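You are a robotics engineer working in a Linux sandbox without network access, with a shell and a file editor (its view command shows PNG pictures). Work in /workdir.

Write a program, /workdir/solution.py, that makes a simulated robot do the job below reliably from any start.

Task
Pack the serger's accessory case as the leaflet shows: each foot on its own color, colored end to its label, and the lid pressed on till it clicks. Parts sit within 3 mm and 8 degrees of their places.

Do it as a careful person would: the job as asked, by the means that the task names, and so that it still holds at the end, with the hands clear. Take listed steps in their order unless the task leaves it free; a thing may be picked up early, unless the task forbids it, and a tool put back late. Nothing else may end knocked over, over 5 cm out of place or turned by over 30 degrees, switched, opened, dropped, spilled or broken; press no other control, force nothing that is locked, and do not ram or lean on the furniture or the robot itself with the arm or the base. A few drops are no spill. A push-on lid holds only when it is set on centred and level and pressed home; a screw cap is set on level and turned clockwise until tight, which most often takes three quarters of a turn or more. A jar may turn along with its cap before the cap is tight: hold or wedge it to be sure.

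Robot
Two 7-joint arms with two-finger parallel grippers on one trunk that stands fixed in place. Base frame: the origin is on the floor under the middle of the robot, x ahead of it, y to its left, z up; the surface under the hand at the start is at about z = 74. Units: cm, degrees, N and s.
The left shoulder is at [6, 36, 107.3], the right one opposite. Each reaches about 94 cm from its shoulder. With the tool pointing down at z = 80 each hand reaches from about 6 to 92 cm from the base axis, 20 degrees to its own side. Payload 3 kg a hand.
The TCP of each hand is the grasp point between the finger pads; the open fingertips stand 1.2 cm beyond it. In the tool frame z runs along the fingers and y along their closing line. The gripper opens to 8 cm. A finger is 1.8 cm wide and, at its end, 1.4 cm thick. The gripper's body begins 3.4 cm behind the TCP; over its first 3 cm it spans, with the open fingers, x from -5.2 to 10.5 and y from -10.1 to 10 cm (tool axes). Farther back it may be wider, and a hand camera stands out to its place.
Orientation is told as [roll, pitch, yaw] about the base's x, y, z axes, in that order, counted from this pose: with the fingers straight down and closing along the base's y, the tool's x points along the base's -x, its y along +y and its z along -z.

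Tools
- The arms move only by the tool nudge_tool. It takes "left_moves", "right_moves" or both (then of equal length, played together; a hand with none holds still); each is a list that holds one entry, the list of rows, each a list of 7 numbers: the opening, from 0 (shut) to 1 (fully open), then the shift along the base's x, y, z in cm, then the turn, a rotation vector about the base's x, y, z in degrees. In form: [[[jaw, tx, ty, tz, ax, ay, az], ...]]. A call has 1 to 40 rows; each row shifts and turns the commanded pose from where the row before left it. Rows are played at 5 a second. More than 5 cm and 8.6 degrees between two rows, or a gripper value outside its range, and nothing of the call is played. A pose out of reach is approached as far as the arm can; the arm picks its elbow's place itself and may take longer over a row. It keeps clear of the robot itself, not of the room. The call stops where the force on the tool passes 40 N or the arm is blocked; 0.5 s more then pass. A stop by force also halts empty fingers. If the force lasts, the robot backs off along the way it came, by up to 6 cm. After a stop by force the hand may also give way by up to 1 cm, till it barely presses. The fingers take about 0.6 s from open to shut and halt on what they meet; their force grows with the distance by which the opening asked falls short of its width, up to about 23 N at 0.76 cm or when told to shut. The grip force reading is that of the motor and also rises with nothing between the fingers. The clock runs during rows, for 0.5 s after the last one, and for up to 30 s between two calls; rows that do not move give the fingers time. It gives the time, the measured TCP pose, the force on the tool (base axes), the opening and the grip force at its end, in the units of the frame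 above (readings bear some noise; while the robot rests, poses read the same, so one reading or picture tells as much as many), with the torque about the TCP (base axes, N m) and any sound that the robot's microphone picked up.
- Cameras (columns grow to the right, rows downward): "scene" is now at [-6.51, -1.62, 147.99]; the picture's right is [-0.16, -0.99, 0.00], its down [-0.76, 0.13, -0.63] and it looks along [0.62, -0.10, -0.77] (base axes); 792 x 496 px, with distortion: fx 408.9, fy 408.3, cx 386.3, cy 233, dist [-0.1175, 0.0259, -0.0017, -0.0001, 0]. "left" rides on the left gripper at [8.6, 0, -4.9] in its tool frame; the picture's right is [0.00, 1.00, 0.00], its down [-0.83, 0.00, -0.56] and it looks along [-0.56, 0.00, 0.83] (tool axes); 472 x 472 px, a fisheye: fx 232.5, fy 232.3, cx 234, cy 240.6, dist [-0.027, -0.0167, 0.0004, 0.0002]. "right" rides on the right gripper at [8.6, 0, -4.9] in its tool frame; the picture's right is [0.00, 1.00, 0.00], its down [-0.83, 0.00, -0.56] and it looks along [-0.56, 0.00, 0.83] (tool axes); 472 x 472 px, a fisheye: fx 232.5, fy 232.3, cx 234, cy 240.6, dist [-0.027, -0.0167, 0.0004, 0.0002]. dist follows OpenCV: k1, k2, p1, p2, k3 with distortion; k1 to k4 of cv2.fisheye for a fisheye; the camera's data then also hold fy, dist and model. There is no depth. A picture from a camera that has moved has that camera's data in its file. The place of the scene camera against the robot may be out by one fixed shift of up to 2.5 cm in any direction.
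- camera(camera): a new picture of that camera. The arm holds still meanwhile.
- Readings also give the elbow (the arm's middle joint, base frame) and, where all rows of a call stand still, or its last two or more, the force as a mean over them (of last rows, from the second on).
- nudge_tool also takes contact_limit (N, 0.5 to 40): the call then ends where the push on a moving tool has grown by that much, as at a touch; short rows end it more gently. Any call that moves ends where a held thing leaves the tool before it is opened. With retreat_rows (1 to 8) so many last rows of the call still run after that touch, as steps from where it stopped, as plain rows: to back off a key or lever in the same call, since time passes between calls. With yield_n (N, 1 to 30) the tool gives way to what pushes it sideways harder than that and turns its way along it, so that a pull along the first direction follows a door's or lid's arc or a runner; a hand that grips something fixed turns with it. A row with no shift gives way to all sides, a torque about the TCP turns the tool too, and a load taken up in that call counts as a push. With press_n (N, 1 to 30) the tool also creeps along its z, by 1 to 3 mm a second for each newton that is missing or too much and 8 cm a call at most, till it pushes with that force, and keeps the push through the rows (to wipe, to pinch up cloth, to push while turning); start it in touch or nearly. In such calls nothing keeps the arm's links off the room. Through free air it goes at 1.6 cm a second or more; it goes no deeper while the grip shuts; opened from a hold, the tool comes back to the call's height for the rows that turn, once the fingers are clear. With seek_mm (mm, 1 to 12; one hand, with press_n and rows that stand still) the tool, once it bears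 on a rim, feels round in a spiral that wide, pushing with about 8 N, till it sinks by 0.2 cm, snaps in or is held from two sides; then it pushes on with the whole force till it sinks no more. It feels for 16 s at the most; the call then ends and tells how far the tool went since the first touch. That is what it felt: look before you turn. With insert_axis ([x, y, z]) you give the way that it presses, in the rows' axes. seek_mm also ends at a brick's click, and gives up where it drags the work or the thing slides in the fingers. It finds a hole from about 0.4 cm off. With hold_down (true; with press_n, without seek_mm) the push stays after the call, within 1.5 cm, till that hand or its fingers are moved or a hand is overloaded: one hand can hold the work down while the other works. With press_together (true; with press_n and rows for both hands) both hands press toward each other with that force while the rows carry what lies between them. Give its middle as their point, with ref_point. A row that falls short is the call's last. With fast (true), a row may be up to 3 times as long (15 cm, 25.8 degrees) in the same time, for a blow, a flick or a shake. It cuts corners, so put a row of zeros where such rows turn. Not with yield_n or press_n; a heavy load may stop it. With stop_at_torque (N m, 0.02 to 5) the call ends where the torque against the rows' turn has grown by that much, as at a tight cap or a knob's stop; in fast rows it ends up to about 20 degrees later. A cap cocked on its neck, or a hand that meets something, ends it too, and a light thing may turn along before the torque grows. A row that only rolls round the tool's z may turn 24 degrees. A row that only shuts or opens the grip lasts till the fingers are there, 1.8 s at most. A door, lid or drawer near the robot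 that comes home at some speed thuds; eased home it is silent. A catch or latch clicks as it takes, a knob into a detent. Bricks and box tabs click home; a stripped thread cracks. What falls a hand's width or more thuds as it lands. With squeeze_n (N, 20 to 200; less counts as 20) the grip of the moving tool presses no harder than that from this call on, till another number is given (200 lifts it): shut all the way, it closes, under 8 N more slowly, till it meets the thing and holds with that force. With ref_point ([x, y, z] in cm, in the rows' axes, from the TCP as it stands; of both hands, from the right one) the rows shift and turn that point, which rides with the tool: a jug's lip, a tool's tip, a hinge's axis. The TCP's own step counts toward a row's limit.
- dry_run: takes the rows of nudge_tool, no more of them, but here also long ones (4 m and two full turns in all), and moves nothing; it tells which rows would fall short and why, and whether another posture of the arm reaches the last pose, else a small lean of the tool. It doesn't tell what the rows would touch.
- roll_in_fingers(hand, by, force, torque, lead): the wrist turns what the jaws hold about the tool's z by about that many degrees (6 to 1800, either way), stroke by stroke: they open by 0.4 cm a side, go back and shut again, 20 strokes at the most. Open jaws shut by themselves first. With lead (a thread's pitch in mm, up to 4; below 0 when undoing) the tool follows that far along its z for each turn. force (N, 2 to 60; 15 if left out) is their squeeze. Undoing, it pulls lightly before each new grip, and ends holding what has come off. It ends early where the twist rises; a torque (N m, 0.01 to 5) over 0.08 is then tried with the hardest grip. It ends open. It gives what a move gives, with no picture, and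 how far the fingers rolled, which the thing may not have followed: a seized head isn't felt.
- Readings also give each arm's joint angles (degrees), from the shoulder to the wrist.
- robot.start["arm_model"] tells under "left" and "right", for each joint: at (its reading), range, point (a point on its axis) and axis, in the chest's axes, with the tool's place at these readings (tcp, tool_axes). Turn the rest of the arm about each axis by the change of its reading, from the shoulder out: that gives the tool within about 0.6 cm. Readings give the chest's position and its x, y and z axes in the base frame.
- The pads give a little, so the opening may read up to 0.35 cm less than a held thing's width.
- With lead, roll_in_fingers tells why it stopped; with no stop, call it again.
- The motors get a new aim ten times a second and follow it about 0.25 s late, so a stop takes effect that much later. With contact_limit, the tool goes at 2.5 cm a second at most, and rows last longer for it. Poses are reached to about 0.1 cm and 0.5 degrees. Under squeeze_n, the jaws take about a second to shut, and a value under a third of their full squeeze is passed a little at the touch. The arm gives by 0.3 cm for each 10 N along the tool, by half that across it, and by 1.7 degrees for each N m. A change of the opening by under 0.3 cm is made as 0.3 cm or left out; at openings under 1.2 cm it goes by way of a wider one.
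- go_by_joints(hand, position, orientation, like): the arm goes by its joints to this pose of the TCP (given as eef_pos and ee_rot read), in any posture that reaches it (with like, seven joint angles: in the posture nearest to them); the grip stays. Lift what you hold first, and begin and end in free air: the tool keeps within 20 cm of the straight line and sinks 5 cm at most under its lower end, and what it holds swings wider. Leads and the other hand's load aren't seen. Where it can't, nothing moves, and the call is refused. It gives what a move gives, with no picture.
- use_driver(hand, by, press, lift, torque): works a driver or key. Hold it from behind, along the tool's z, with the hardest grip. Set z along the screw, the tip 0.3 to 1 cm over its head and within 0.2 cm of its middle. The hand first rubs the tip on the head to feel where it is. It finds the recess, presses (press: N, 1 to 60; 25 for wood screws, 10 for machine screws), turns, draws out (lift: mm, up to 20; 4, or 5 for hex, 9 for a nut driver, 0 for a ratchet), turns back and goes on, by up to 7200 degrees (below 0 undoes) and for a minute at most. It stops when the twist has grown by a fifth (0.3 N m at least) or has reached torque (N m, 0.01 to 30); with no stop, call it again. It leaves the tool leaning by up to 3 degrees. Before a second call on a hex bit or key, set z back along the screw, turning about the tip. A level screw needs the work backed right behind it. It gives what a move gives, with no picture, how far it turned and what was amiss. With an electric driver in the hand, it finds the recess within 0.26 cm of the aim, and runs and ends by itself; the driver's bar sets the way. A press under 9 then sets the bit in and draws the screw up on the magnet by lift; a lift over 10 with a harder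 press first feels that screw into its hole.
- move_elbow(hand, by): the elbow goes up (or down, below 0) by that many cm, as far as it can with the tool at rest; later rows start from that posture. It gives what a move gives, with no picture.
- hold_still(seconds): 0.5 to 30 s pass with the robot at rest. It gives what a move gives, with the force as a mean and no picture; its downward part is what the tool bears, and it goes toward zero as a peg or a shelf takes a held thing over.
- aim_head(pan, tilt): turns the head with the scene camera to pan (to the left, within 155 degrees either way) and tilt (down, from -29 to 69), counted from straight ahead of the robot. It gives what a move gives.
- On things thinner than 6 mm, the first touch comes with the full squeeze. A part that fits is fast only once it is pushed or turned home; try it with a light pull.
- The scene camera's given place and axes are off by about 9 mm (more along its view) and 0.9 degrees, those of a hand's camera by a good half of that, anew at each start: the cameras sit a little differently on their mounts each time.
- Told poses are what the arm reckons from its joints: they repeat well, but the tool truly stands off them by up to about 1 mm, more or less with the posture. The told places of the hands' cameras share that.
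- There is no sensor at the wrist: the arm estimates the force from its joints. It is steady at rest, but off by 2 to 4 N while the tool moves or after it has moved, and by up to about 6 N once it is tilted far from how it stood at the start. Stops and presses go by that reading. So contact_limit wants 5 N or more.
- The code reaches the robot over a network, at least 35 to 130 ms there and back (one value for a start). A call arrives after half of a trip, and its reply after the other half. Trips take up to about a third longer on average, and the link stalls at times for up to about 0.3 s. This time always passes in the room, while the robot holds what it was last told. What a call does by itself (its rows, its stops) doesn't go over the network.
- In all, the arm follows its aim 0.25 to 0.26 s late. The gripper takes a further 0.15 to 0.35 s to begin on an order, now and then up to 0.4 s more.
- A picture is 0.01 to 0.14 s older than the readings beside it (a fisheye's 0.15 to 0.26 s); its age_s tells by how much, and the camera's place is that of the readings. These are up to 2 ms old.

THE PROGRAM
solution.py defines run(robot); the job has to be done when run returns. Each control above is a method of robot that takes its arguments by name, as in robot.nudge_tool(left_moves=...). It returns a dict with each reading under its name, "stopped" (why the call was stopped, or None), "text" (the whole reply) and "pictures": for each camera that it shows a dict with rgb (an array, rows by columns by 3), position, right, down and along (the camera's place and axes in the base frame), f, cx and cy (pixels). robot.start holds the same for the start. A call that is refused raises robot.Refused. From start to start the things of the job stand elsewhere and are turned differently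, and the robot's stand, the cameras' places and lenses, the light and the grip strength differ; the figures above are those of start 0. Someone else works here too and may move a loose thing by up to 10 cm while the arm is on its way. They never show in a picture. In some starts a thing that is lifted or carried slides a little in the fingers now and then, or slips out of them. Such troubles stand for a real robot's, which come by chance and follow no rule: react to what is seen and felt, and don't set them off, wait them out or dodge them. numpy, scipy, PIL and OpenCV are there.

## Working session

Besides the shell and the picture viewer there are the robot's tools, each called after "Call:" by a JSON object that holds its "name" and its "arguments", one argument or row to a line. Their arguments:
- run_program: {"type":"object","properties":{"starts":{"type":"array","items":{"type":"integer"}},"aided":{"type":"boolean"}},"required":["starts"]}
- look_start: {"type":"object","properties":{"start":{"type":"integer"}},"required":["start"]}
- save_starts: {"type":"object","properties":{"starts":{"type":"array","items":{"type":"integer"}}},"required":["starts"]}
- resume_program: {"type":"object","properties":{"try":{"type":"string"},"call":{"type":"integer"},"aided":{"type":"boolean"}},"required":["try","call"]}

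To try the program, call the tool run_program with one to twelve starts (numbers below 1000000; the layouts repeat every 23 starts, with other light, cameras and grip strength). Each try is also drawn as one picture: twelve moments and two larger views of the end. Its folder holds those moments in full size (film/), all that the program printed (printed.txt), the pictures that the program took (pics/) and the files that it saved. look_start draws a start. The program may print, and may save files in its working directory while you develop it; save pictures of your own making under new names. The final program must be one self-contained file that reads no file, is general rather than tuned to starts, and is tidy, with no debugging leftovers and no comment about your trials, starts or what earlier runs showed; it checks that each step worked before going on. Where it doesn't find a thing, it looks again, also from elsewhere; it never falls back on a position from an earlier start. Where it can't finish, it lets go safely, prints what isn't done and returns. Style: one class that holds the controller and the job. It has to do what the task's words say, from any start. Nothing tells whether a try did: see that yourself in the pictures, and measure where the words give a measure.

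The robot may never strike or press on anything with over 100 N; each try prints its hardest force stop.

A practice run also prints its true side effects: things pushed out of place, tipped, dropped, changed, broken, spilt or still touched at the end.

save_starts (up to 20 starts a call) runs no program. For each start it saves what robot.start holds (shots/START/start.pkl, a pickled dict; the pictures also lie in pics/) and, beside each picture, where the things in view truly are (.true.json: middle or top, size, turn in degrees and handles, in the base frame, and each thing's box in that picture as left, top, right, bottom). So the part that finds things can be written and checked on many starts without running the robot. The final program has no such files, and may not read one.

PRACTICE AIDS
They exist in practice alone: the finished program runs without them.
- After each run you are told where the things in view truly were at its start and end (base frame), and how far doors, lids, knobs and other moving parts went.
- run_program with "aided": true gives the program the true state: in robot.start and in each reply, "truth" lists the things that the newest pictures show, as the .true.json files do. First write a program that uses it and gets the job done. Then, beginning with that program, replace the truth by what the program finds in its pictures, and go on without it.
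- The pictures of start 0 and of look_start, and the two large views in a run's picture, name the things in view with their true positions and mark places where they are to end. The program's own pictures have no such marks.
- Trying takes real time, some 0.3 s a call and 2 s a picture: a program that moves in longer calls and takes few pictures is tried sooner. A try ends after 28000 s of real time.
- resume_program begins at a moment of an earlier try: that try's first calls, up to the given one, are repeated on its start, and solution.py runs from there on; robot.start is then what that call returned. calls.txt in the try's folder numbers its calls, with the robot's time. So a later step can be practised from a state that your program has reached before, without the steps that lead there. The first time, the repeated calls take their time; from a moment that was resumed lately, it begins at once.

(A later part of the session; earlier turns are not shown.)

```bash
cd /workdir && cat src/d_planning.py; cat dev/tail.py
```

```text
# ---------------------------------------------------------------------------------------------- planning

SIDES = {'left': 1, 'right': -1}
PARKING = {'left': (42, 40, 102), 'right': (40, -52, 102)}
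PITCH_RANGE = (-27, 45)
APPROACH = 5.0
# The least height of the tool on long ways: it clears loose things wherever they may have been moved.
CRUISE = 83.0


def shoulder(hand):
    return np.array([6, 36 * SIDES[hand], 107.3])


def upright(yaw, pitch=0.0, roll=0.0, place=(0, 0, 0)):
    """Tool poses with the fingers down: rolled, then pitched about their closing line. Pitch lifts the camera."""
    turns = [pose_of(turn=np.multiply.outer(amount, axis)) for amount, axis in ((yaw, Z), (roll, X), (pitch + 180, Y))]
    return pose_of(place) @ turns[0] @ turns[1] @ turns[2]


def posture(hand, tools):
    """The arm's stretch from shoulder to wrist and its bearing, the tool's swing from upright and the sideways part of
    that, the wrist's bend, its twist from the middle of its range, and the distance from the other, parked hand."""
    axis = tools[..., :3, 2]
    arm = tools[..., :3, 3] - 20.7 * axis - shoulder(hand)
    wrist = arm - 8.8 * unit(arm - (arm * axis).sum(-1, keepdims=True) * axis)
    stretch, outward, swing = norm(wrist, axis=-1), unit(arm * (1, 1, 0)), turn_between(-Z, axis)
    slope = np.arcsin(unit(wrist)[..., 2:]) - np.arccos(np.minimum(stretch / 78.6 + 6.07 / stretch, 1))[..., None] - 0.21
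    yaw = heading(-(pose_of(turn=-swing) @ tools)[..., :3, 0])
    gap = tools[..., :2, 3] - next(place[:2] for other, place in PARKING.items() if other != hand)
    return Record(stretch=stretch, bearing=heading(arm), swing=swing, lean=abs((swing * outward).sum(-1)),
                  apart=np.minimum(norm(gap, axis=-1), norm(gap - 26 * axis[..., :2], axis=-1)),
                  bend=angle(outward * np.cos(slope) + Z * np.sin(slope), axis),
                  twist=((yaw - heading(arm)) * SIDES[hand] + 225) % 360 - 180)


def strain(hand, tools, longest=71.0):
    """A cost for coming near the arm's limits; infinite beyond them."""
    arm = posture(hand, tools)
    spare = 164 - abs(arm.twist)
    cost = (0.3 * np.maximum(arm.stretch - 68, 0) + 0.15 * np.maximum(31 - arm.stretch, 0)
            + 0.025 * np.maximum(45 - spare + arm.lean * 30 / np.maximum(arm.bend, 20), 0)
            + 0.04 * np.maximum(25 - arm.bend, 0))
    within = (arm.stretch > 24) & (arm.stretch < longest) & (spare > 8) & (arm.apart > 26)
    return np.where(within & (tools[..., 1, 3] * SIDES[hand] > -26), cost, np.inf)


def between(hand, start, goal):
    """Tool poses, a row apart, on the straight way to the goal. The wrist turns the way that it can."""
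    first, last = posture(hand, start), posture(hand, goal)

    def poses(count):
        shares = np.linspace(0, 1, count + 1)
        swung = pose_of(start[:3, 3] + np.outer(shares, goal[:3, 3] - start[:3, 3]),
                        first.swing + np.outer(shares, last.swing - first.swing))
        twists = first.twist + shares * (last.twist - first.twist)
        return swung @ upright(posture(hand, swung @ upright(0.0)).bearing + (twists - 45) * SIDES[hand])

    trial = poses(20)
    shifts, turns = change(trial[:-1], trial[1:])
    return poses(int(20 * max(norm(shifts, axis=1).max() / 4.4, norm(turns, axis=1).max() / 8)) + 1)[1:]


def room(points, obstacles):
    """For each set of points: how far it stays from the table and the obstacles, up to 2 cm."""
    gaps = np.minimum(points[..., 2] - TABLE_TOP, 2)
    low, high = points.min((0, 1)) - 2, points.max((0, 1)) + 2
    for model, pose in obstacles:
        corners = carry(pose, model.corners)
        if (corners.max(0) > low).all() and (corners.min(0) < high).all():
            near = ((points > corners.min(0) - 2) & (points < corners.max(0) + 2)).all(-1)
            gaps[near] = np.minimum(gaps[near], clearance(model, pose, points[near]))
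    return gaps.min(-1)


def finger_points(tools, openings):
    side = FINGER.edges + np.multiply.outer(np.broadcast_to(openings, len(tools)) / 2, Y)[:, None]
    return carry(tools, np.concatenate([side, side * (1, -1, 1)], 1))


def hand_room(tools, openings, obstacles):
    """The room round the hand; its body needs more of it than the fingers do."""
    return np.minimum(room(finger_points(tools, openings), obstacles), room(carry(tools, HAND.edges), obstacles) - 0.4)


def tightness(gaps, least, ample):
    return np.where(gaps < least, np.inf, np.maximum(ample - gaps, 0) / ample)


def best_first(costs, *penalties):
    """Indices from the lowest cost up. The penalties take long to reckon, so they are added a batch at a time."""
    order = np.argsort(costs)[:np.isfinite(costs).sum()]
    for start in range(0, len(order), 150):
        chosen = order[start:start + 150]
        totals = costs[chosen]
        for penalty in penalties:
            if len(chosen):
                totals = totals + penalty(chosen)
                chosen, totals = chosen[np.isfinite(totals)], totals[np.isfinite(totals)]
        yield from chosen[np.argsort(totals)]


def route(hand, start, goal, opening, load, obstacles):
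    """A path with room all along it: straight if it can be, else over the top. None if there is none."""
    def gaps(tools):
        spare = hand_room(tools, opening, obstacles)
        if load:
            spare = np.minimum(spare, room(carry(tools @ load.held, load.thing.model.edges[::3]), obstacles))
        return spare

    ends = gaps(np.array([start, goal]))
    low, high = sorted((start[2, 3], goal[2, 3]))
    detours = [[moved(end, (-back, 0, max(high, CRUISE) + rise - end[2, 3])) for end in (start, goal)]
               for back, rise in sorted(product((0, 6, 14), (0, 2, 5, 9, 15)), key=sum)]
    for detour in [[]] * int(low > CRUISE - 0.1 or norm((goal - start)[:2, 3]) < 12) + detours:
        corners = [start, *detour, goal]
        legs = [between(hand, a, b) for a, b in zip(corners, corners[1:])]
        path = np.concatenate([poses for leg in legs for poses in (leg, leg[-1:])])
        halfway = moved(path[:-1], *[part / 2 for part in change(path[:-1], path[1:])])
        checked = np.concatenate([path, halfway])
        needed = np.min([ends[i] - 0.1 + norm(checked[:, :3, 3] - end[:3, 3], axis=1) / 5
                         for i, end in enumerate((start, goal))], 0)
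        arm = posture(hand, checked)
        if arm.stretch.max() < 71.8 and arm.apart.min() > 23 and (gaps(checked) > np.minimum(needed, 1.2)).all():
            return path
    return None


def outlook(hand, tool, likeness, point, distance, obstacles):
    """A tool pose, turned much like the given one, from which the camera looks down on a point; None if there is none."""
    twist, pitch, bend, extra = combinations(range(-135, 136, 15), (0, -20, 15, 30), (-24, -12, 0, 10), (0, 3, 7))
    tools = upright(heading(point - shoulder(hand)) + (twist - 45) * SIDES[hand], pitch)
    sights = (tools @ MOUNT @ pose_of(turn=np.outer(-bend, X)))[:, :3, 2]
    tools = moved(tools, point - sights * (distance + extra)[:, None] - (tools @ MOUNT)[:, :3, 3])
    costs = (strain(hand, tools) + likeness * abs(twist - posture(hand, tool).twist) / 200 + abs(twist - 45) / 400
             + abs(pitch) / 60 + np.maximum(angle(sights, -Z) - 22, 0) / 15 + abs(bend + 12) / 80 + extra / 6)
    return next((tools[i] for i in best_first(costs, lambda chosen: tightness(
        hand_room(tools[chosen], 8, obstacles), 1.2, 1.2))), None)


def side_view(hand, tool, obstacles):
    """The tool's pose turned by about a quarter round the vertical, or None if there is no room for that."""
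    turn, back = combinations((90, -90, 65, -65), (0, 3))
    tools = moved(tool, np.outer(back, unit(shoulder(hand) - tool[:3, 3])), np.outer(turn, Z))
    costs = strain(hand, tools) + abs(abs(turn) - 90) / 25 + back / 3 + tightness(hand_room(tools, 8, obstacles), 1.2, 1.2)
    return tools[costs.argmin()] if np.isfinite(costs.min()) else None


def backed_off(tools, distance):
    """The tool poses, drawn up as steeply as the pads' plane allows."""
    closing = tools[..., :3, 1]
    return moved(tools, distance * unit(Z - closing * closing[..., 2:]))


def square_grips(thing):
    """Grips across a flat-lying thing that leave the fingertips room to put it into its pocket."""
    side, play, spin, pitch, along = combinations((1, -1), (2.4, 1.2, 0.6), thing.spins, (-20, -10, 0, 10, 20),
                                                  thing.grips[:3])
    none = 0 * side
    return Record(side=side, play=play, spin=spin, pitch=pitch, along=along, axis=np.ones(len(side), int), skew=none,
                  roll=none, shift=none, reach=0.15,
                  costs=abs(pitch) / 25 + 0.8 * abs(along - thing.grips[0]) + 0.5 / play)


def free_grips(thing, pose, random, count=40000):
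    """Grips drawn at random: also by the ends, askew, tilted or off centre."""
    axis = random.choice(np.flatnonzero(abs(pose[2, :3]) < 0.7), count)
    skew, roll, shift = random.uniform(-1, 1, (3, count)) ** 3 * [np.where(axis, 75, 18), [16] * count, [3] * count]
    pitch, play = random.uniform(*PITCH_RANGE, count), random.choice((2.4, 1.2, 0.6), count)
    along = np.where(axis, random.choice(thing.grips, count), 0)
    return Record(side=random.choice((1, -1), count), play=play, spin=0 * play, pitch=pitch, along=along, axis=axis,
                  skew=skew, roll=roll, shift=shift, reach=0.5,
                  costs=(abs(pitch) / 60 + abs(along - thing.grips[0]) / 4 + 0.5 / play + abs(skew) / 25 + abs(roll) / 30
                         + abs(shift) / 3 + 0.6 * (axis == 0)))


def grasps(thing, pose, supports, grips):
    """For each grip: the tool's pose, its opening, and the thing's pose in the fingers once they have turned it square."""
    poses = pose @ pose_of(turn=np.outer(grips.spin, Z))
    across = grips.side[:, None] * poses[np.arange(len(poses)), :3, grips.axis]
    middle = carry(poses, (np.outer(grips.along, X) + thing.grip_height * Z)[:, None])[:, 0]
    tools = upright(heading(across) - 90 + grips.skew, grips.pitch, grips.roll)
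    tools = moved(tools, middle - 0.85 * tools[:, :3, 2] + 0.75 * tools[:, 2, :1] * tools[:, :3, 0])
    lowest = carry(tools, [(-0.9, 0, 1.22), (0.9, 0, 1.22)])[..., 2].min(1)
    tools = moved(tools, np.outer(middle[:, 2] - grips.reach - lowest, Z))

    def span(places):
        points = carry((inv(tools) @ places).astype(np.float32), outline)
        inside = np.where(abs(points[..., 0]) < 1.3, points[..., 1], 0)
        return inside.min(1), inside.max(1)

    outline = np.vstack([thing.model.corners, thing.model.edges]).astype(np.float32)
    outline = outline[outline[:, 2] > thing.grip_height - 0.65]
    outline = outline[np.unique(np.round(outline / (0.4, 0.2, 0.7)), axis=0, return_index=True)[1]]
    squared = pose_of(middle, turn_between(across, tools[:, :3, 1])) @ pose_of(-middle) @ poses
    (low, high), (first, last) = span(poses), span(squared)
    openings = np.minimum(high - low + grips.play + 2 * abs(grips.shift), 8)
    held = pose_of(np.outer(-(first + last) / 2, Y)) @ inv(tools) @ squared
    tools = tools @ pose_of(np.outer((low + high) / 2 + grips.shift, Y))

    tips = carry(tools, np.stack([np.c_[x + 0 * openings, sign * (openings / 2 + y), 1.22 + 0 * openings]
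                                  for x, y, sign in product((-1.1, 1.1), (-0.2, 1.6), (-1, 1))], 1))
    raised = np.maximum(0.2 - (tips[..., 2] - ground_under(supports, tips)).min(1), 0)
    lifts = pose_of(np.outer(raised, Z))
    costs = grips.costs + 4 * abs(across[:, 2] - tools[:, 2, 1]) + np.where(raised < 0.55, 3 * raised, np.inf)
    return Record(tools=lifts @ tools, openings=openings, widths=last - first, held=inv(lifts @ tools) @ tools @ held,
                  sweeping=abs(grips.skew) / 10 + abs(grips.shift) > 0.5, costs=costs)


def levelling(held):
    """The tool's pitch and roll that bring a held thing nearest to upright, and how far off that leaves it. A rolled
    hand cannot get down to the ground, so roll is only used where it gains much."""
    up = held[..., :3, 2]
    pitch = np.clip(np.degrees(np.arctan2(up[..., 0], -up[..., 2])), *PITCH_RANGE)
    pitched = (upright(0.0, pitch) @ held)[..., :3, 2]
    roll = np.where((abs(pitched[..., 1]) > 0.8), np.sign(pitched[..., 1]) * 42, 0)
    return Record(pitch=pitch, roll=roll, tilt=angle((upright(0.0, pitch, roll) @ held)[..., :3, 2], Z))


def pick_penalties(thing, pose, options, obstacles):
    """Costs for a lack of room on the way down to a grasp, and for what the fingers and the thing sweep as they close."""
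    def descent(distance):
        return lambda chosen: tightness(hand_room(backed_off(options.tools[chosen], distance), options.openings[chosen],
                                                  [*obstacles, (thing.model, pose)]), 0.08, 0.4) / 2

    def sweep(chosen):
        points = thing.model.edges[::3]
        before = room(carry(pose[None], points) + 0.4 * Z, obstacles)
        after = room(carry(options.tools[chosen] @ options.held[chosen], points) + 0.4 * Z, obstacles)
        return np.where(options.sweeping[chosen] & (after < np.minimum(before, 0.1) - 0.1), np.inf, 0)

    def closing(chosen):
        openings = np.linspace(options.widths[chosen], options.openings[chosen], 3, endpoint=False)
        return np.where(np.min([room(finger_points(options.tools[chosen], each), obstacles) for each in openings], 0) < 0,
                        np.inf, 0)

    return [descent(0), sweep, closing, descent(1), descent(2.5), descent(APPROACH)]


def resting_place(hand, thing, held, opening, origin, seat, supports, obstacles):
    """A tool pose that sets a held thing down as upright as it can, on a free level place from which it can be seated."""
    x, y, yaw = combinations(range(40, 80, 3), range(-28, 37, 4), range(0, 360, 20))
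    level = levelling(held)
    mat, tools = supports[0][1], upright(yaw, level.pitch, level.roll)
    tools = moved(tools, np.c_[x, y, TABLE_TOP + 0 * x] - (tools @ held)[:, :3, 3])
    rests = pose_of((tools @ held)[:, :3, 3], np.outer(heading((tools @ held)[:, :3, 0]), Z))
    grips = upright(np.array([0.0, 180.0]), place=Z * (thing.grip_height + 1))
    onward = np.min([strain(other, rests @ grip, 69) + np.minimum(strain(other, seat @ grip), 4)
                     for other in SIDES for grip in grips], 0)
    costs = (strain(hand, tools) + 2 * np.minimum(onward, 5) + np.maximum(abs(x - 54) - 10, 0) / 20
             + np.hypot(x - origin[0], y - origin[1]) / 60 + angle(rests[:, :3, 0], seat[:3, 0]) / 200)
    margin = thing.model.high[:2] + np.clip(13 - thing.model.high[:2].max(), 0, 3)
    plot = np.array([(*(margin * shares), 0) for shares in product(np.linspace(-1, 1, 7), repeat=2)])

    def free_and_level(chosen):
        points = carry(rests[chosen], plot)
        ground = ground_under(supports, points)
        lowest = np.min([carry(tools[chosen] @ held, thing.model.corners)[..., 2].min(1) - 0.1,
                         finger_points(tools[chosen], opening)[..., 2].min(1) - 0.25,
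                         carry(tools[chosen], HAND.corners)[..., 2].min(1) - 0.8], 0)
        tools[chosen, 2, 3] += ground.max(1) - lowest
        points[..., 2] = ground + 1
        usable = (np.ptp(ground, axis=1) == 0) & (ground.max(1) < TABLE_TOP + 1) & in_work_area(points, mat, 3).all(1)
        return np.where(usable, tightness(room(points, obstacles), 0.8, 0.8), np.inf)

    def roomy(chosen):
        later = np.min([room(carry(rests[chosen] @ grip, HAND.edges), obstacles) for grip in grips], 0)
        return tightness(hand_room(tools[chosen], opening, obstacles), 0.1, 0.2) + tightness(later, 1, 2)

    return next((tools[i] for i in best_first(costs, free_and_level, roomy)), None)


def plans(thing, pose, seat, supports, obstacles, active, tool, failures):
    """Plans to take a thing to its seat, best first; then plans to put it where that will be possible.
    Earlier failures shuffle the order, so that the same grip is not tried over and over."""
    random = np.random.default_rng(failures)
    ready = (thing is LID or pose[2, 2] > 0.9995 and pose[2, 3] < TABLE_TOP + 1.5) and failures % 5 < 4
    for direct in (True, False, False, False)[not ready:]:
        options = grasps(thing, pose, supports, square_grips(thing) if direct else free_grips(thing, pose, random))
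        count, goals = len(options.costs), seat @ inv(options.held)
        costs = np.concatenate([options.costs + strain(hand, options.tools, 71.0 if direct else 71.6)
                                + (strain(hand, goals, 70.3) if direct else levelling(options.held).tilt / 8)
                                + (angle(options.tools[:, :3, 0], tool[:3, 0]) / 400 if hand == active else 0.8)
                                + random.uniform(0, 0.4 * min(failures, 3), count) for hand in SIDES])
        penalties = pick_penalties(thing, pose, options, obstacles)
        if direct:
            penalties.append(lambda chosen: tightness(hand_room(moved(goals[chosen], 0.3 * Z), options.widths[chosen] + 0.3,
                                                                obstacles), -0.1, 0.3))
        ranked = best_first(costs, *[lambda chosen, penalty=penalty: penalty(chosen % count) for penalty in penalties])
        for i in islice(ranked, 10):
            hand, i = list(SIDES)[i // count], i % count
            goal = goals[i] if direct else resting_place(hand, thing, options.held[i], min(options.widths[i] + 1.5, 8),
                                                         pose[:3, 3], seat, supports, obstacles)
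            if goal is not None:
                yield Record(thing=thing, hand=hand, direct=direct, grasp=options.tools[i], opening=options.openings[i],
                             width=options.widths[i], held=options.held[i], goal=goal)


# ---- development tracing
import pickle as _pickle, time as _time, sys as _sys, traceback as _tb
np.set_printoptions(precision=2, suppress=True, linewidth=200)
_LOG, _TRUTH, _TROUBLES = [], {}, []
EMPTY_CASE = Record(name='case', model=CASE)
_NAMES = {'lid': 'accessory case lid', 'case': 'accessory case'}
_OUT, _PKL = open('trace.txt', 'w'), open('log.pkl', 'wb')
import resource as _res


def _say(*a): print(*a, file=_OUT, flush=True)


def _true(name):
    return _TRUTH.get(_NAMES.get(name, name))


def _err(thing, pose):
    t = _true(thing.name)
    if not t: return ''
    e = (carry(pose, (thing.model.low * (1, 1, 0) + thing.model.high) / 2) - t['centre']) @ pose_of(turn=Z * heading(pose[:3, 0]))[:3, :3]
    dy = (heading(pose[:3, 0]) - t['yaw'] - (90 if 'foot' in thing.name else 0) + 180) % 360 - 180
    if len(getattr(thing, 'spins', ())) > 1: dy = (dy + 90) % 180 - 90
    return 'err %s dyaw %.1f tilt %.1f/%d' % (e, 0 if thing.name == 'thimble' else dy, angle(pose[:3, 2], Z), t['tilt'])


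class _Robot:
    def __init__(s, r): s.r, s.start, s.Refused, s.n, s.t, s.elbow, s.thing = r, r.start, r.Refused, 0, 0, 0, None
    def __getattr__(s, name):
        def call(**kw):
            reply = getattr(s.r, name)(**kw); s.n += 1; s.t = reply.get('time', s.t)
            if name == 'camera':
                s.picture = reply['pictures']; s.truth = reply.get('truth', [])
                for t in s.truth:
                    o = _TRUTH.get(t['name'])
                    if o and norm(np.subtract(o['centre'], t['centre'])) > 0.25 and t['name'] != _NAMES.get(getattr(s, 'thing', 0), getattr(s, 'thing', 0)):
                        _say('      MOVED', t['name'], o['centre'], '->', t['centre'], o['yaw'], t['yaw'], t['tilt'])
                    _TRUTH[t['name']] = t
            if name == 'nudge_tool':
                s.elbow = max(s.elbow, reply['left_elbow'][1])
                if reply['stopped'] and 'as much as was asked' not in reply['stopped'] or reply.get('heard') or 'short' in reply['text']:
                    _say('      !', s.n, (reply['stopped'] or '')[:85], reply.get('heard'), [l[:160] for l in reply['text'].split('\n') if 'short' in l])
            if name == 'dry_run' and 'fall short' in reply['text']: _say('      dry:', reply['text'][:170].replace('\n', ' '))
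            return reply
        return call


def _trace(name, after=None):
    inner = getattr(Packer, name)
    def outer(s, *a, **kw):
        t0 = _time.process_time()
        try: result = inner(s, *a, **kw)
        except Exception as e:
            if not hasattr(e, 'told'):
                e.told = 1; _say('%4d %5.0fs %s TROUBLE in %s: %s' % (s.robot.n, s.robot.t, s.hand[0], name, e)); _TROUBLES.append('%s: %s' % (getattr(s.robot, 'thing', ''), e))
            raise
        text = after(s, result, *a, **kw) if after else ''
        if text is not None: _say('%4d %5.0fs %s %s %s (%.1fs)' % (s.robot.n, s.robot.t, s.hand[0], name, text, _time.process_time() - t0))
        return result
    setattr(Packer, name, outer)


def _looked(s, view):
    f, names = _sys._getframe(2), []
    while f and len(names) < 3:
        if f.f_code.co_name not in ('outer', '<listcomp>', '<lambda>', 'look_at', 'look', 'look_two_ways', 'look_into_case', '_named'): names.append(f.f_code.co_name)
        f = f.f_back
    _LOG.append(dict(call=s.robot.n, where=names, hand=s.hand, picture=s.robot.picture[s.hand], truth=s.robot.truth, mount=s.arm.mount, tint=s.arm.tint,
                     width=s.width(), case=s.case, mat=s.mat, leaflet=s.leaflet, poses=dict(s.poses), packed=list(s.packed), thing=getattr(s.robot, 'thing', None),
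                     held=s.load and s.load.held, joints=s.reading[s.hand + '_joint angles']))
    _pickle.dump(_LOG[-1], _PKL); _PKL.flush(); _LOG[-1]['picture'] = None


def _planned(s, p, thing):
    if p is None: return 'NO PLAN'
    pose = s.poses[thing.name]
    a, b = posture(p.hand, p.grasp), posture(p.hand, p.goal); ax = abs(p.held[1, :3]).argmax()
    return '%s ax%d skew %.0f pitch %.0f roll %.0f open %.1f/%.1f str %.1f tw %.0f -> %s pitch %.0f tw %.0f' % (
        'direct' if p.direct else 'RELOC', ax, min(angle(pose[:3, ax], p.grasp[:3, 1]), angle(-pose[:3, ax], p.grasp[:3, 1])) * (thing.name != 'thimble'),
        np.degrees(np.arcsin(p.grasp[2, 0])), np.degrees(np.arcsin(p.grasp[2, 1])), p.opening, p.width, a.stretch, a.twist, (p.goal @ p.held)[:2, 3].round(), np.degrees(np.arcsin(p.goal[2, 0])), b.twist)


def _measured(s, goal):
    if goal is None: return 'CASE LOST'
    d = np.r_[change(np.eye(4), inv(_LOG[-1]['held']) @ s.load.held)]
    return 'held change %s %s; goal %s; case %s' % (d, _err(s.load.thing, s.tool() @ s.load.held), np.r_[change(moved(s.tool(), -s.load.thing.hover * Z), goal)][[0, 1, 2, 5]], _err(EMPTY_CASE, s.case))


_trace('picture', _looked)
_trace('get_bearings', lambda s, r: 'case %s mat %s' % (_err(EMPTY_CASE, s.case) or s.case[:3, 3], s.mat[:3, 3]))
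_trace('calibrate_camera', lambda s, r: '%s tint %s %s' % (np.r_[change(MOUNT, s.arm.mount)], s.arm.tint, _err(EMPTY_CASE, s.case)))
_trace('survey', lambda s, r: 'mat %s leaflet %s true %s' % (s.mat[:3, 3], None if s.leaflet is None else carry(s.leaflet, X * 9.65), (_true('accessory case leaflet') or {}).get('centre')))
_trace('note', lambda s, r, thing, g: '%s %s' % (thing.name, g and 'w %.1f at %s %s' % (g.worth, g.pose[:3, 3].round(1), _err(thing, g.pose))))
_trace('sight', lambda s, r, thing, views: None if r else thing.name + ' NOT THERE')
_trace('choose_plan', _planned)
_trace('pick', lambda s, r, p: 'width %.2f/%.2f' % (s.width(), p.width))
_trace('measure_load', _measured)
_trace('press', lambda s, r, goal, h: 'to %.2f: z %.2f F %.1f' % (h, r, s.push()))
_trace('check_seat', lambda s, r, thing, views: '%s %s %s distinct %s off %s' % (thing.name, bool(r.seated), _err(thing, s.seat(thing)), r.distinct, np.r_[change(np.eye(4), inv(s.seat(thing)) @ r.pose)].round(1) if not r.seated else ''))
for _n in ('hunt', 'find_case_again'): _trace(_n)
_trace('let_go', lambda s, r, play: None)
_trace('glide', lambda s, r, goal, *a, **k: None if r else 'stopped %s from goal F %.1f' % ((s.tool() - goal)[:3, 3], s.push()))
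for _n in ('set_down', 'travel', 'approach', 'lower_into_seat', 'bring_over_seat', 'look_into_case', 'take_stock', 'attempt', 'set_up', 'inspect', 'get_clear', 'withdraw'): _trace(_n, lambda *a, **k: None)
_attempt = Packer.attempt
def _named(s, thing):
    s.robot.thing = thing.name; _say('--', thing.name, 'failures', s.failures)
    return _attempt(s, thing)
Packer.attempt = _named


def run(robot):
    r = _Robot(robot)
    try:
        Packer(r).do_job()
    except Exception:
        _tb.print_exc(file=_sys.stdout)
    print('END time %.0f calls %d pictures %d cpu %.0f mem %d troubles %d %s' % (r.t, r.n, len(_LOG), _time.process_time(), _res.getrusage(0).ru_maxrss // 1024, len(_TROUBLES), '; '.join(dict.fromkeys(_TROUBLES))[:300]))
```

```bash
cd /workdir && cat src/c_vision.py
```

```text
# ------------------------------------------------------------------------------------------------ vision

MOUNT = pose_from_axes(Y, unit(np.array([-0.827, 0, -0.562])), unit(np.array([-0.562, 0, 0.827])), (8.6, 0, -4.88))


# Colours as log(red / green), log(blue / green) and log(brightness): their means, spreads and correlations.
SHADES = {'table': ((0.14, -0.22, 4.7), (0.025, 0.035, 0.35), (-0.6, -0.4, 0.3)),
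          'mat': ((-0.30, -0.04, 4.1), (0.04, 0.025, 0.35), (0.4, -0.2, 0.2)),
          'wood': ((0.21, -0.35, 4.7), (0.04, 0.08, 0.41), (-0.7, -0.1, 0.4)),
          'veiled mat': ((-0.19, 0.01, 4.4), (0.035, 0.025, 0.3), (0.4, -0.2, -0.1)),
          'veiled table': ((0.03, -0.07, 4.6), (0.035, 0.04, 0.3), (-0.6, 0, 0)),
          'felt': ((0.09, -0.04, 4.1), (0.04, 0.065, 0.3), (-0.8, 0.2, -0.3)),
          'white': ((0.0, 0.01, 4.9), (0.022, 0.028, 0.35), (-0.6, -0.3, 0.4)),
          'steel': ((0.0, 0.03, 4.6), (0.045, 0.053, 0.5), (-0.5, -0.4, 0.6)),
          'black': ((-0.01, -0.01, 3.3), (0.1, 0.09, 0.52), (-0.2, 0.1, 0.5)),
          'cream': ((0.07, -0.39, 4.4), (0.05, 0.087, 0.47), (-0.4, -0.1, 0.6)),
          'brass': ((0.27, -1.08, 4.4), (0.11, 0.27, 0.43), (-0.5, 0.2, 0.4)),
          'pink': ((0.49, 0.24, 4.8), (0.057, 0.032, 0.47), (0.3, -0.3, 0.3)),
          'red': ((1.08, -0.09, 4.4), (0.27, 0.14, 0.45), (-0.2, -0.3, 0.4)),
          'orange': ((0.66, -0.78, 4.5), (0.12, 0.33, 0.46), (-0.8, -0.4, 0.4)),
          'yellow': ((0.27, -1.16, 4.6), (0.062, 0.44, 0.42), (-0.8, -0.6, 0.3)),
          'green': ((-0.70, -0.65, 3.9), (0.24, 0.17, 0.5), (0.6, 0.3, 0.5)),
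          'blue': ((-0.31, 0.59, 4.3), (0.16, 0.13, 0.5), (-0.85, -0.2, 0.2)),
          'purple': ((0.36, 0.69, 4.2), (0.11, 0.17, 0.52), (0.8, -0.4, -0.2))}
# Materials that can show in more shades than their own.
LOOKS = {'knob': ('wood', 'table'), 'clear': ('veiled mat', 'veiled table'), 'print': ('white', 'felt', 'black')}
ON_GROUND = (0.5, 0.5, 0.02, 0.1, 0.1, 4)
USUAL_TINT = np.array([0.07, -0.12])


def likelihood(colours, shade):
    mean, spread, (a, b, c) = SHADES[shade]
    whitening = np.float32(inv(np.linalg.cholesky(np.outer(spread, spread) * [[1, a, b], [a, 1, c], [b, c, 1]])))
    distances = cv2.transform(cv2.transform(colours - np.float32(mean), whitening) ** 2, np.ones((1, 3)))
    return (1 + distances / 6) ** -4.5 * np.linalg.det(whitening)


def commonness(shade):
    return 1 if shade in ('table', 'mat', 'wood') else 0.08


def view_of(picture, mount, tint):
    """A hand camera's picture, with the tool's pose at that moment and the calibrated camera pose."""
    axes = Rotation.from_matrix(np.column_stack([picture['right'], picture['down'], picture['along']])).as_matrix()
    tool = pose_from_axes(*axes.T, picture['position']) @ inv(MOUNT)
    rgb = np.asarray(picture['rgb'], np.float32)
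    logs = np.log(cv2.GaussianBlur(rgb, (0, 0), 0.8) / np.exp(np.float32([tint[0], 0, tint[1]])) + 1.5)
    centre = np.array([picture['cx'], picture['cy']])
    rows, columns = np.indices(rgb.shape[:2])
    colour = np.dstack([logs[..., ::2] - logs[..., 1:2], logs.max(-1)])
    return Record(light=cv2.GaussianBlur((rgb / 255) ** 2.2, (0, 0), 0.6), colour=colour,
                  all_shades=1 + sum(likelihood(colour, shade) * commonness(shade) for shade in SHADES),
                  usable=((np.hypot(columns - centre[0], rows - centre[1]) < 222) & (rows < 375)).astype(np.uint8),
                  tool=tool, camera=tool @ mount, focus=np.array([picture['f'], picture['fy']]), centre=centre,
                  lens=np.r_[np.asarray(picture['dist'])[::-1], 1])


def project(view, points, camera=None):
    local = carry(inv(view.camera if camera is None else camera), points)
    off_axis = np.hypot(local[..., 0], local[..., 1]) + 1e-9
    bend = np.minimum(np.arctan2(off_axis, local[..., 2]), 1.4)
    return local[..., :2] * (bend * np.polyval(view.lens, bend * bend) / off_axis)[..., None] * view.focus + view.centre


def rays_of(view, pixels):
    flat = (pixels - view.centre) / view.focus
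    bend = radius = norm(flat, axis=-1, keepdims=True) + 1e-9
    for _ in range(5):
        bend = radius / np.polyval(view.lens, bend * bend)
    return np.concatenate([flat * np.sin(bend) / radius, np.cos(bend)], -1) @ view.camera[:3, :3].T


def sample(image, pixels):
    """The image's values at an array of pixel places."""
    rows = np.asarray(pixels, np.float32).reshape(-1, pixels.shape[-2], 2)
    values = cv2.remap(image, rows, None, cv2.INTER_LINEAR)
    return values.reshape(pixels.shape[:-1] + image.shape[2:])


def silhouette(view, bodies):
    """The pixels that show convex bodies, each given by its corners, with a rim round them."""
    covered = np.zeros_like(view.usable)
    for corners in bodies:
        points = (corners[:, None] + corners).reshape(-1, 3) / 2
        points = points[carry(inv(view.camera), points)[:, 2] > 0]
        if len(points):
            cv2.fillConvexPoly(covered, cv2.convexHull(project(view, points).round().astype(np.int32)), 1)
    return cv2.dilate(covered, np.ones((7, 7), np.uint8))


def screened(view, things):
    """The view without the pixels that show these models at these poses."""
    bodies = [carry(pose, rings.reshape(-1, 3)) for model, pose in things for _, rings in model.solids]
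    return altered(view, usable=view.usable & ~silhouette(view, bodies))


def without_floor(view, mat):
    """The view without what lies beyond the table's near edge."""
    rays = rays_of(view, np.dstack(np.indices(view.usable.shape)[::-1]))
    inward = np.cross(carry(mat, X * WORK_AREA[0, 0]) - view.camera[:3, 3], mat[:3, 1])
    return altered(view, usable=view.usable & (rays @ inward > 0))


def against_case(view, case):
    """The view, told where the case's own colours are, so that they do not pass for parts."""
    all_shades = view.all_shades.copy()
    for name in set(CASE.materials) - {'wood'}:
        where = silhouette(view, [carry(case, rings[1]) for material, rings in CASE.solids if material == name]) > 0
        if where.any():
            all_shades[where] += likelihood(view.colour[where][None], name)[0]
    return altered(view, all_shades=all_shades)


def evidence(view, material):
    """Per pixel, from -1 to 1: whether it shows this material rather than another. Blur eats into the rims of things,
    so these are widened. Steel mirrors what is round it and the lid is faint, so they count less; bright dots are
    small but telling, and count more."""
    if material == 'dot':
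        contrast = cv2.morphologyEx(view.colour[..., 2], cv2.MORPH_TOPHAT, np.ones((9, 9)))
        verdict = np.clip(cv2.dilate(contrast, np.ones((4, 4))) / 0.25 - 2, -1, 1)
    else:
        looks = {shade: likelihood(view.colour, shade) for shade in LOOKS.get(material, [material])}
        own, other = sum(looks.values()), view.all_shades - sum(looks[shade] * commonness(shade) for shade in looks)
        verdict = (own - other) / (own + other)
    verdict = cv2.dilate(verdict, cv2.getStructuringElement(cv2.MORPH_CROSS, (3, 3)))
    return {'steel': 0.4 * verdict + 0.1, 'clear': 0.05 * verdict, 'dot': 5 * verdict}.get(material, verdict) * view.usable


def support(model, poses, view, maps):
    """For a stack of poses: the area (square cm) by which the picture speaks for each, and the area in sight."""
    eyes = carry(inv(poses), view.camera[None, :3, 3])
    sight = (eyes - model.skin).astype(np.float32)
    distances = norm(sight, axis=-1)
    areas = np.maximum((sight * model.facets).sum(-1), 0) * (distances.mean() / distances) ** 2 / distances
    ways, which = np.unique(np.round(unit(eyes[:, 0]) * 3), axis=0, return_inverse=True)
    areas *= np.array([exposed(model, tuple(way)) for way in ways])[which.ravel()]
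    pixels = project(view, carry(poses, model.skin))
    total = sum((sample(maps[name], pixels[:, model.paint == name]) * areas[:, model.paint == name]).sum(1)
                for name in maps)
    return total, (sample(view.usable, pixels) * areas).sum(1)


def evidence_maps(model, view):
    return {name: evidence(view, name) for name in set(model.paint)}


def climb(worth, spread, rounds=7, count=160):
    """The step of the highest worth, by drawing ever closer around the best draws."""
    random, step, spread = np.random.default_rng(0), np.zeros(len(spread)), np.array(spread, float)
    for _ in range(rounds):
        draws = np.vstack([step, step + random.normal(size=(count, len(step))) * spread])
        best = draws[np.argsort(-worth(draws))[:count // 8]]
        step, spread = best.mean(0), 0.7 * best.std(0) + 0.3 * spread
    return step


def patches(view, material, height):
    """Middles of the patches of a material, taken to lie at this height, with their areas; largest first."""
    mask = cv2.morphologyEx((evidence(view, material) > 0.2).astype(np.uint8), cv2.MORPH_OPEN, np.ones((4, 4)))
    _, _, stats, middles = cv2.connectedComponentsWithStats(mask)
    rays, eye = rays_of(view, middles[1:]), view.camera[:3, 3]
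    depths = (height - eye[2]) / np.minimum(rays[:, 2], -1e-3)
    areas = stats[1:, 4] * (depths / view.focus[0]) ** 2
    return [(eye + rays[i] * depths[i], areas[i]) for i in np.argsort(-areas) if rays[i, 2] < -0.4]


def search(thing, place, views, supports):
    """The pose that best explains a patch of the thing's mark near a place, and what speaks for that pose."""
    model, maps = thing.model, [evidence_maps(thing.model, view) for view in views]

    def worth(poses):
        return np.mean([support(model, poses, view, known)[0] for view, known in zip(views, maps)], 0)

    def varied(start, steps):
        poses = moved(start, np.c_[steps[:, :2], 0 * steps[:, 0]], steps[:, 2:])
        return settled(model, moved(poses, start[:3, :3] @ mark - poses[:, :3, :3] @ mark), supports)

    mark, slack, results = model.skin[model.paint == thing.mark].mean(0), 0.3 + 0.08 * model.high[0], []
    for roll, doubt in thing.rests:
        starts = pose_of(turn=np.outer(np.arange(0, 360, 15), Z)) @ pose_of(turn=X * roll)
        starts = settled(model, moved(starts, place - starts[:, :3, :3] @ mark), supports)
        sight = place - views[0].camera[:3, 3]
        starts = settled(model, moved(starts, np.outer(carry(starts, mark[None])[:, 0, 2] - place[2], sight / sight[2])),
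                         supports)
        first = worth(starts)
        rival = np.argmax(np.where(starts[:, :3, 0] @ starts[first.argmax(), :3, 0] < 0.5, first, -np.inf))
        for start in starts[[first.argmax(), rival]]:
            def tilt_worth(steps):
                return worth(varied(start, steps)) - 0.015 * norm(steps[:, 2:4], axis=1)
            step = climb(tilt_worth, (slack, slack, thing.tilt, thing.tilt, 12))[None]
            results.append((tilt_worth(step)[0] - doubt, varied(start, step)[0]))
    return max(results, key=lambda result: result[0])


def find_mat(views, near):
    maps = [evidence_maps(MAT, view) for view in views]

    def placed(steps):
        return pose_of(np.r_[near[:2], TABLE_TOP] + steps * (1, 1, 0), steps * Z)

    step = climb(lambda steps: sum(support(MAT, placed(steps), view, known)[0] for view, known in zip(views, maps)),
                 (8, 8, 5), rounds=9, count=64)
    return fit(MAT, placed(step), views, ON_GROUND, reaches=(8, 5, 3, 2))


def find_leaflet(views, mat):
    """The leaflet's pose, from the white foot of its front page with bare table round it; None if there is none."""
    maps = [{'white': white, 'bare': -white} for white in (evidence(view, 'white') for view in views)]

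    def placed(steps):
        return mat @ pose_of(X * (MAT.high[0] + 5) + steps * (1, 1, 0), steps * Z)

    def counted(steps):
        return sum(np.array(support(LEAFLET_FOOT, placed(steps), view, known)) for view, known in zip(views, maps))

    step = climb(lambda steps: counted(steps)[0], (3, 12, 4), rounds=10)
    total, area = counted(step[None])[:, 0]
    return fit(LEAFLET, placed(step), views, ON_GROUND, reaches=(5, 3, 2)) if total > 0.5 * area else None


def find_edges(model, pose, view, reach):
    """Model points on visible edges, each with the edge's normal in the picture and where it was found."""
    eye, points = view.camera[:3, 3], carry(pose, model.edges)
    pixels = project(view, points)
    normals = unit(project(view, carry(pose, model.edges + 0.01 * model.tangents)) - pixels)[:, ::-1] * (1, -1)
    (depth_a, face_a), (depth_b, face_b) = [cast(model, pose, eye, rays_of(view, pixels + side * normals))
                                            for side in (-0.6, 0.6)]
    depth_a, depth_b = np.minimum(depth_a, 1e3), np.minimum(depth_b, 1e3)
    outline = abs(depth_a - depth_b) > 0.6
    seam = model.materials[model.owner[face_a]] != model.materials[model.owner[face_b]]
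    crease = (model.planes[face_a, :3] * model.planes[face_b, :3]).sum(1) < 0.7
    on_surface = abs(np.minimum(depth_a, depth_b) - norm(points - eye, axis=1)) < 0.25
    keep = np.flatnonzero(on_surface & (outline | seam | crease) & (sample(view.usable, pixels) > 0))
    steps = np.arange(-reach - 1.5, reach + 1.6, 0.5)
    lines = pixels[keep, None] + normals[keep, None] * steps[:, None]
    if not len(keep):
        return Record(points=points[:0], normals=normals[:0], found=pixels[:0], weights=np.zeros(0))
    profile = sample(view.light, lines)
    slope = norm(profile[:, 2:] - profile[:, :-2], axis=-1)
    before, middle, after = slope[:, :-2], slope[:, 1:-1], slope[:, 2:]
    peaks = np.where((middle >= before) & (middle > after), middle, 0)
    best = (peaks * np.exp(-(steps[2:-2] / reach) ** 2)).argmax(1)
    before, peak, after = [values[np.arange(len(keep)), best] for values in (before, peaks, after)]
    offset = steps[2:-2][best] + 0.25 * np.clip((after - before) / (2 * peak - before - after + 1e-9), -1, 1)
    return Record(points=model.edges[keep], normals=normals[keep], found=pixels[keep] + normals[keep] * offset[:, None],
                  weights=np.minimum(2 * peak / (profile.mean((1, 2)) + 0.01), 1) * np.where((outline | seam)[keep], 1, 0.6))


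def edge_gaps(edges, pose, view, camera=None):
    return ((project(view, carry(pose, edges.points), camera) - edges.found) * edges.normals).sum(1)


def descend(gaps_of, weights, step, spread, reach):
    """Gauss-Newton steps on edge gaps, heedless of mistaken edges and held near zero by the spread."""
    for _ in range(3):
        gaps = gaps_of(step)
        slopes = np.array([gaps_of(step + nudge) - gaps for nudge in np.eye(len(step)) * 1e-3]) / 1e-3
        weighted = slopes * weights ** 2 / (1 + (gaps * 4 / reach) ** 2)
        step = step - np.linalg.solve(weighted @ slopes.T + np.diag(spread ** -2.0), weighted @ gaps + step / spread ** 2)
    return step


def fit(model, pose, views, spread, anchor=None, reaches=(5, 4, 3, 2, 2)):
    """Fits a pose to edges. It is held near the anchor by a spread for each of the anchor's own six axes."""
    anchor = pose if anchor is None else anchor

    def gaps_of(step):
        trial = anchor @ pose_of(step[:3], step[3:])
        return np.concatenate([edge_gaps(edges, trial, view) for edges, view in zip(found, views)])

    for reach in reaches:
        found = [find_edges(model, pose, view, reach) for view in views]
        step = descend(gaps_of, np.concatenate([edges.weights for edges in found]),
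                       np.r_[change(np.eye(4), inv(anchor) @ pose)], np.array(spread, float), reach)
        pose = anchor @ pose_of(step[:3], step[3:])
    return pose


def calibrate(views, mount, case, reaches=(16, 12, 9, 9, 6, 6, 4, 3, 2, 2)):
    """Fits the camera's place on the hand and the case's place on the mat to several views of the case."""
    def varied(step):
        return mount @ pose_of(step[:3], step[3:6]), moved(case, (*step[6:8], 0), Z * step[8])

    def gaps_of(step):
        new_mount, new_case = varied(step)
        return np.concatenate([edge_gaps(edges, new_case, view, view.tool @ new_mount)
                               for edges, view in zip(found, views)])

    for reach in reaches:
        found = [find_edges(CASE, case, view, reach) for view in views]
        weights = np.concatenate([edges.weights for edges in found])
        mount, case = varied(descend(gaps_of, weights, np.zeros(9), np.ones(9), reach))
        for view in views:
            view.camera = view.tool @ mount
    return mount, case


def sharpness(model, pose, view):
    """From 0 to 1: the share of the model's visible edges that the picture shows just where they should be."""
    edges = find_edges(model, pose, view, 3)
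    return np.minimum(2.5 * edges.weights, 1) @ np.exp(-(edge_gaps(edges, pose, view) / 0.9) ** 2) / (len(edges.weights) + 3)


def tint_of(views, case):
    """The colour cast that is left in these views of the case's wood."""
    points, hues = carry(case, CASE.skin[(CASE.paint == 'wood') & (CASE.skin[:, 2] > 1.9)]), []
    for view in views:
        pixels = project(view, points)
        hues.append(sample(view.colour, pixels)[sample(view.usable, pixels) > 0, :2])
    return np.median(np.vstack(hues), 0) - (0.22, -0.33)


def find_case(model, views):
    """The case's rough pose, from the colours of its pockets and borne out by its edges, or None."""
    results = [(*search(Record(model=model, mark=colour, rests=[(0, 0)], tilt=0), place, [view],
                        [(MAT, pose_of((*place[:2], TABLE_TOP)))]), view)
               for view in views for colour in ('purple', 'blue', 'red')
               for place, area in patches(view, colour, TABLE_TOP + 2.9)[:3]
               if 1 < area < 20 and 30 < place[0] < 100 and abs(place[1]) < 40]
    for _, pose, view in sorted(results, key=lambda result: -result[0])[:3]:
        if sharpness(model, fit(model, pose, [view], (1, 1, 1, 2, 2, 3), reaches=(9, 6, 4, 3, 2)), view) > 0.42:
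            return pose
    return None


def nearest_views(views, place, count):
    """The views that show a place best."""
    def flaw(view):
        pixel = project(view, place[None])
        return norm(view.camera[:3, 3] - place) + norm(pixel - view.centre) / 20 + 100 * (sample(view.usable, pixel)[0] == 0)
    return sorted(views, key=flaw)[:count]


def lies_level(model, pose, supports):
    """Whether the middle of the model is borne by the highest ground under it."""
    corners = carry(pose, model.corners)
    return ground_under(supports, (corners + middle_of(model, pose)) / 2).min() == ground_under(supports, corners).max()


def locate(thing, place, views, supports):
    """The thing's pose near a place and how much speaks for it. If it lies level, the first view's edges refine it."""
    worth, pose = search(thing, place, views, supports)
    upward = abs(pose[2, :3]).argmax()
    middle = middle_of(thing.model, pose)
    turn = turn_between(pose[:3, upward] * np.sign(pose[2, upward]), Z)
    flat = settled(thing.model, (pose_of(middle, turn) @ pose_of(-middle) @ pose)[None], supports)[0]
    if lies_level(thing.model, flat, supports):
        vertical = np.arange(3) == upward
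        pose = fit(thing.outline, flat, views[:1], np.r_[np.where(vertical, 0.02, 0.4), np.where(vertical, 5, 0.1)])
    return Record(pose=pose, worth=worth)


def fit_at_seat(thing, seat, views):
    """Fits a part to the edges at its seat, starting from each way in which it may lie in it or be caught on its rim.
    Tells the best pose, whether the pictures show the part distinctly there, and whether that pose is the seated one."""
    model, above_rim = thing.model, thing.model.edges[:, 2] > thing.depth + 0.05
    crown, tip = altered(model, edges=model.edges[above_rim], tangents=model.tangents[above_rim]), 14 / model.high[0]
    ways = [((0.35, 0, 0.25), -tip * Y), ((0.45, 0, 0.5), 0 * Y), ((0, 0.3, 0.3), 20 * X), ((0, 0.45, 0.5), 42 * X)]
    starts = [pose_of(np.multiply(shift, (side, side, 1)), side * turn) for shift, turn in ways for side in (1, -1)]
    poses = [fit(crown, seat @ start, views, (0.2, 0.2, 0.15, 5, 3, 3), reaches=(4, 3, 2, 2)) for start in [np.eye(4), *starts]]
    scores = np.array([np.mean([sharpness(crown, pose, view) for view in views]) for pose in poses])
    home = norm(carry(np.array(poses), crown.edges) - carry(seat, crown.edges), axis=-1).max(1) < 0.43
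    best = np.argmax(scores + 0.01 * home)
    return Record(pose=poses[best], distinct=scores[best] > 0.42, seated=scores[best] > 0.42 and home[best])


def in_work_area(points, mat, margin=0.0):
    local = carry(inv(mat), points)[..., :2]
    return ((local > WORK_AREA[0] + margin) & (local < WORK_AREA[1] - margin)).all(-1)


def spot(thing, views, mat, supports):
    """The likeliest sighting of a thing anywhere in these views, or None."""
    places, height = [], TABLE_TOP + 0.5 + thing.model.skin[thing.model.paint == thing.mark, 2].mean()
    size = norm(thing.model.facets[thing.model.paint == thing.mark], axis=1).sum() / 4
    seen = [(place, area) for view in views for place, area in patches(view, thing.mark, height)
            if 0.1 < area / size < 4 and in_work_area(place, mat)]

    def promise(patch):
        """The best patches are of the right size, and other views have such a patch there too."""
        return sum(np.exp(-np.log(area / size) ** 2 - (norm(place - patch[0]) / 1.5) ** 2) for place, area in seen)

    for place, _ in sorted(seen, key=promise, reverse=True):
        if all(norm(place - other) > 3 for other in places):
            places.append(place)
    return max((locate(thing, place, nearest_views(views, place, 2), supports) for place in places[:6]),
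               key=lambda sighting: sighting.worth, default=None)
```

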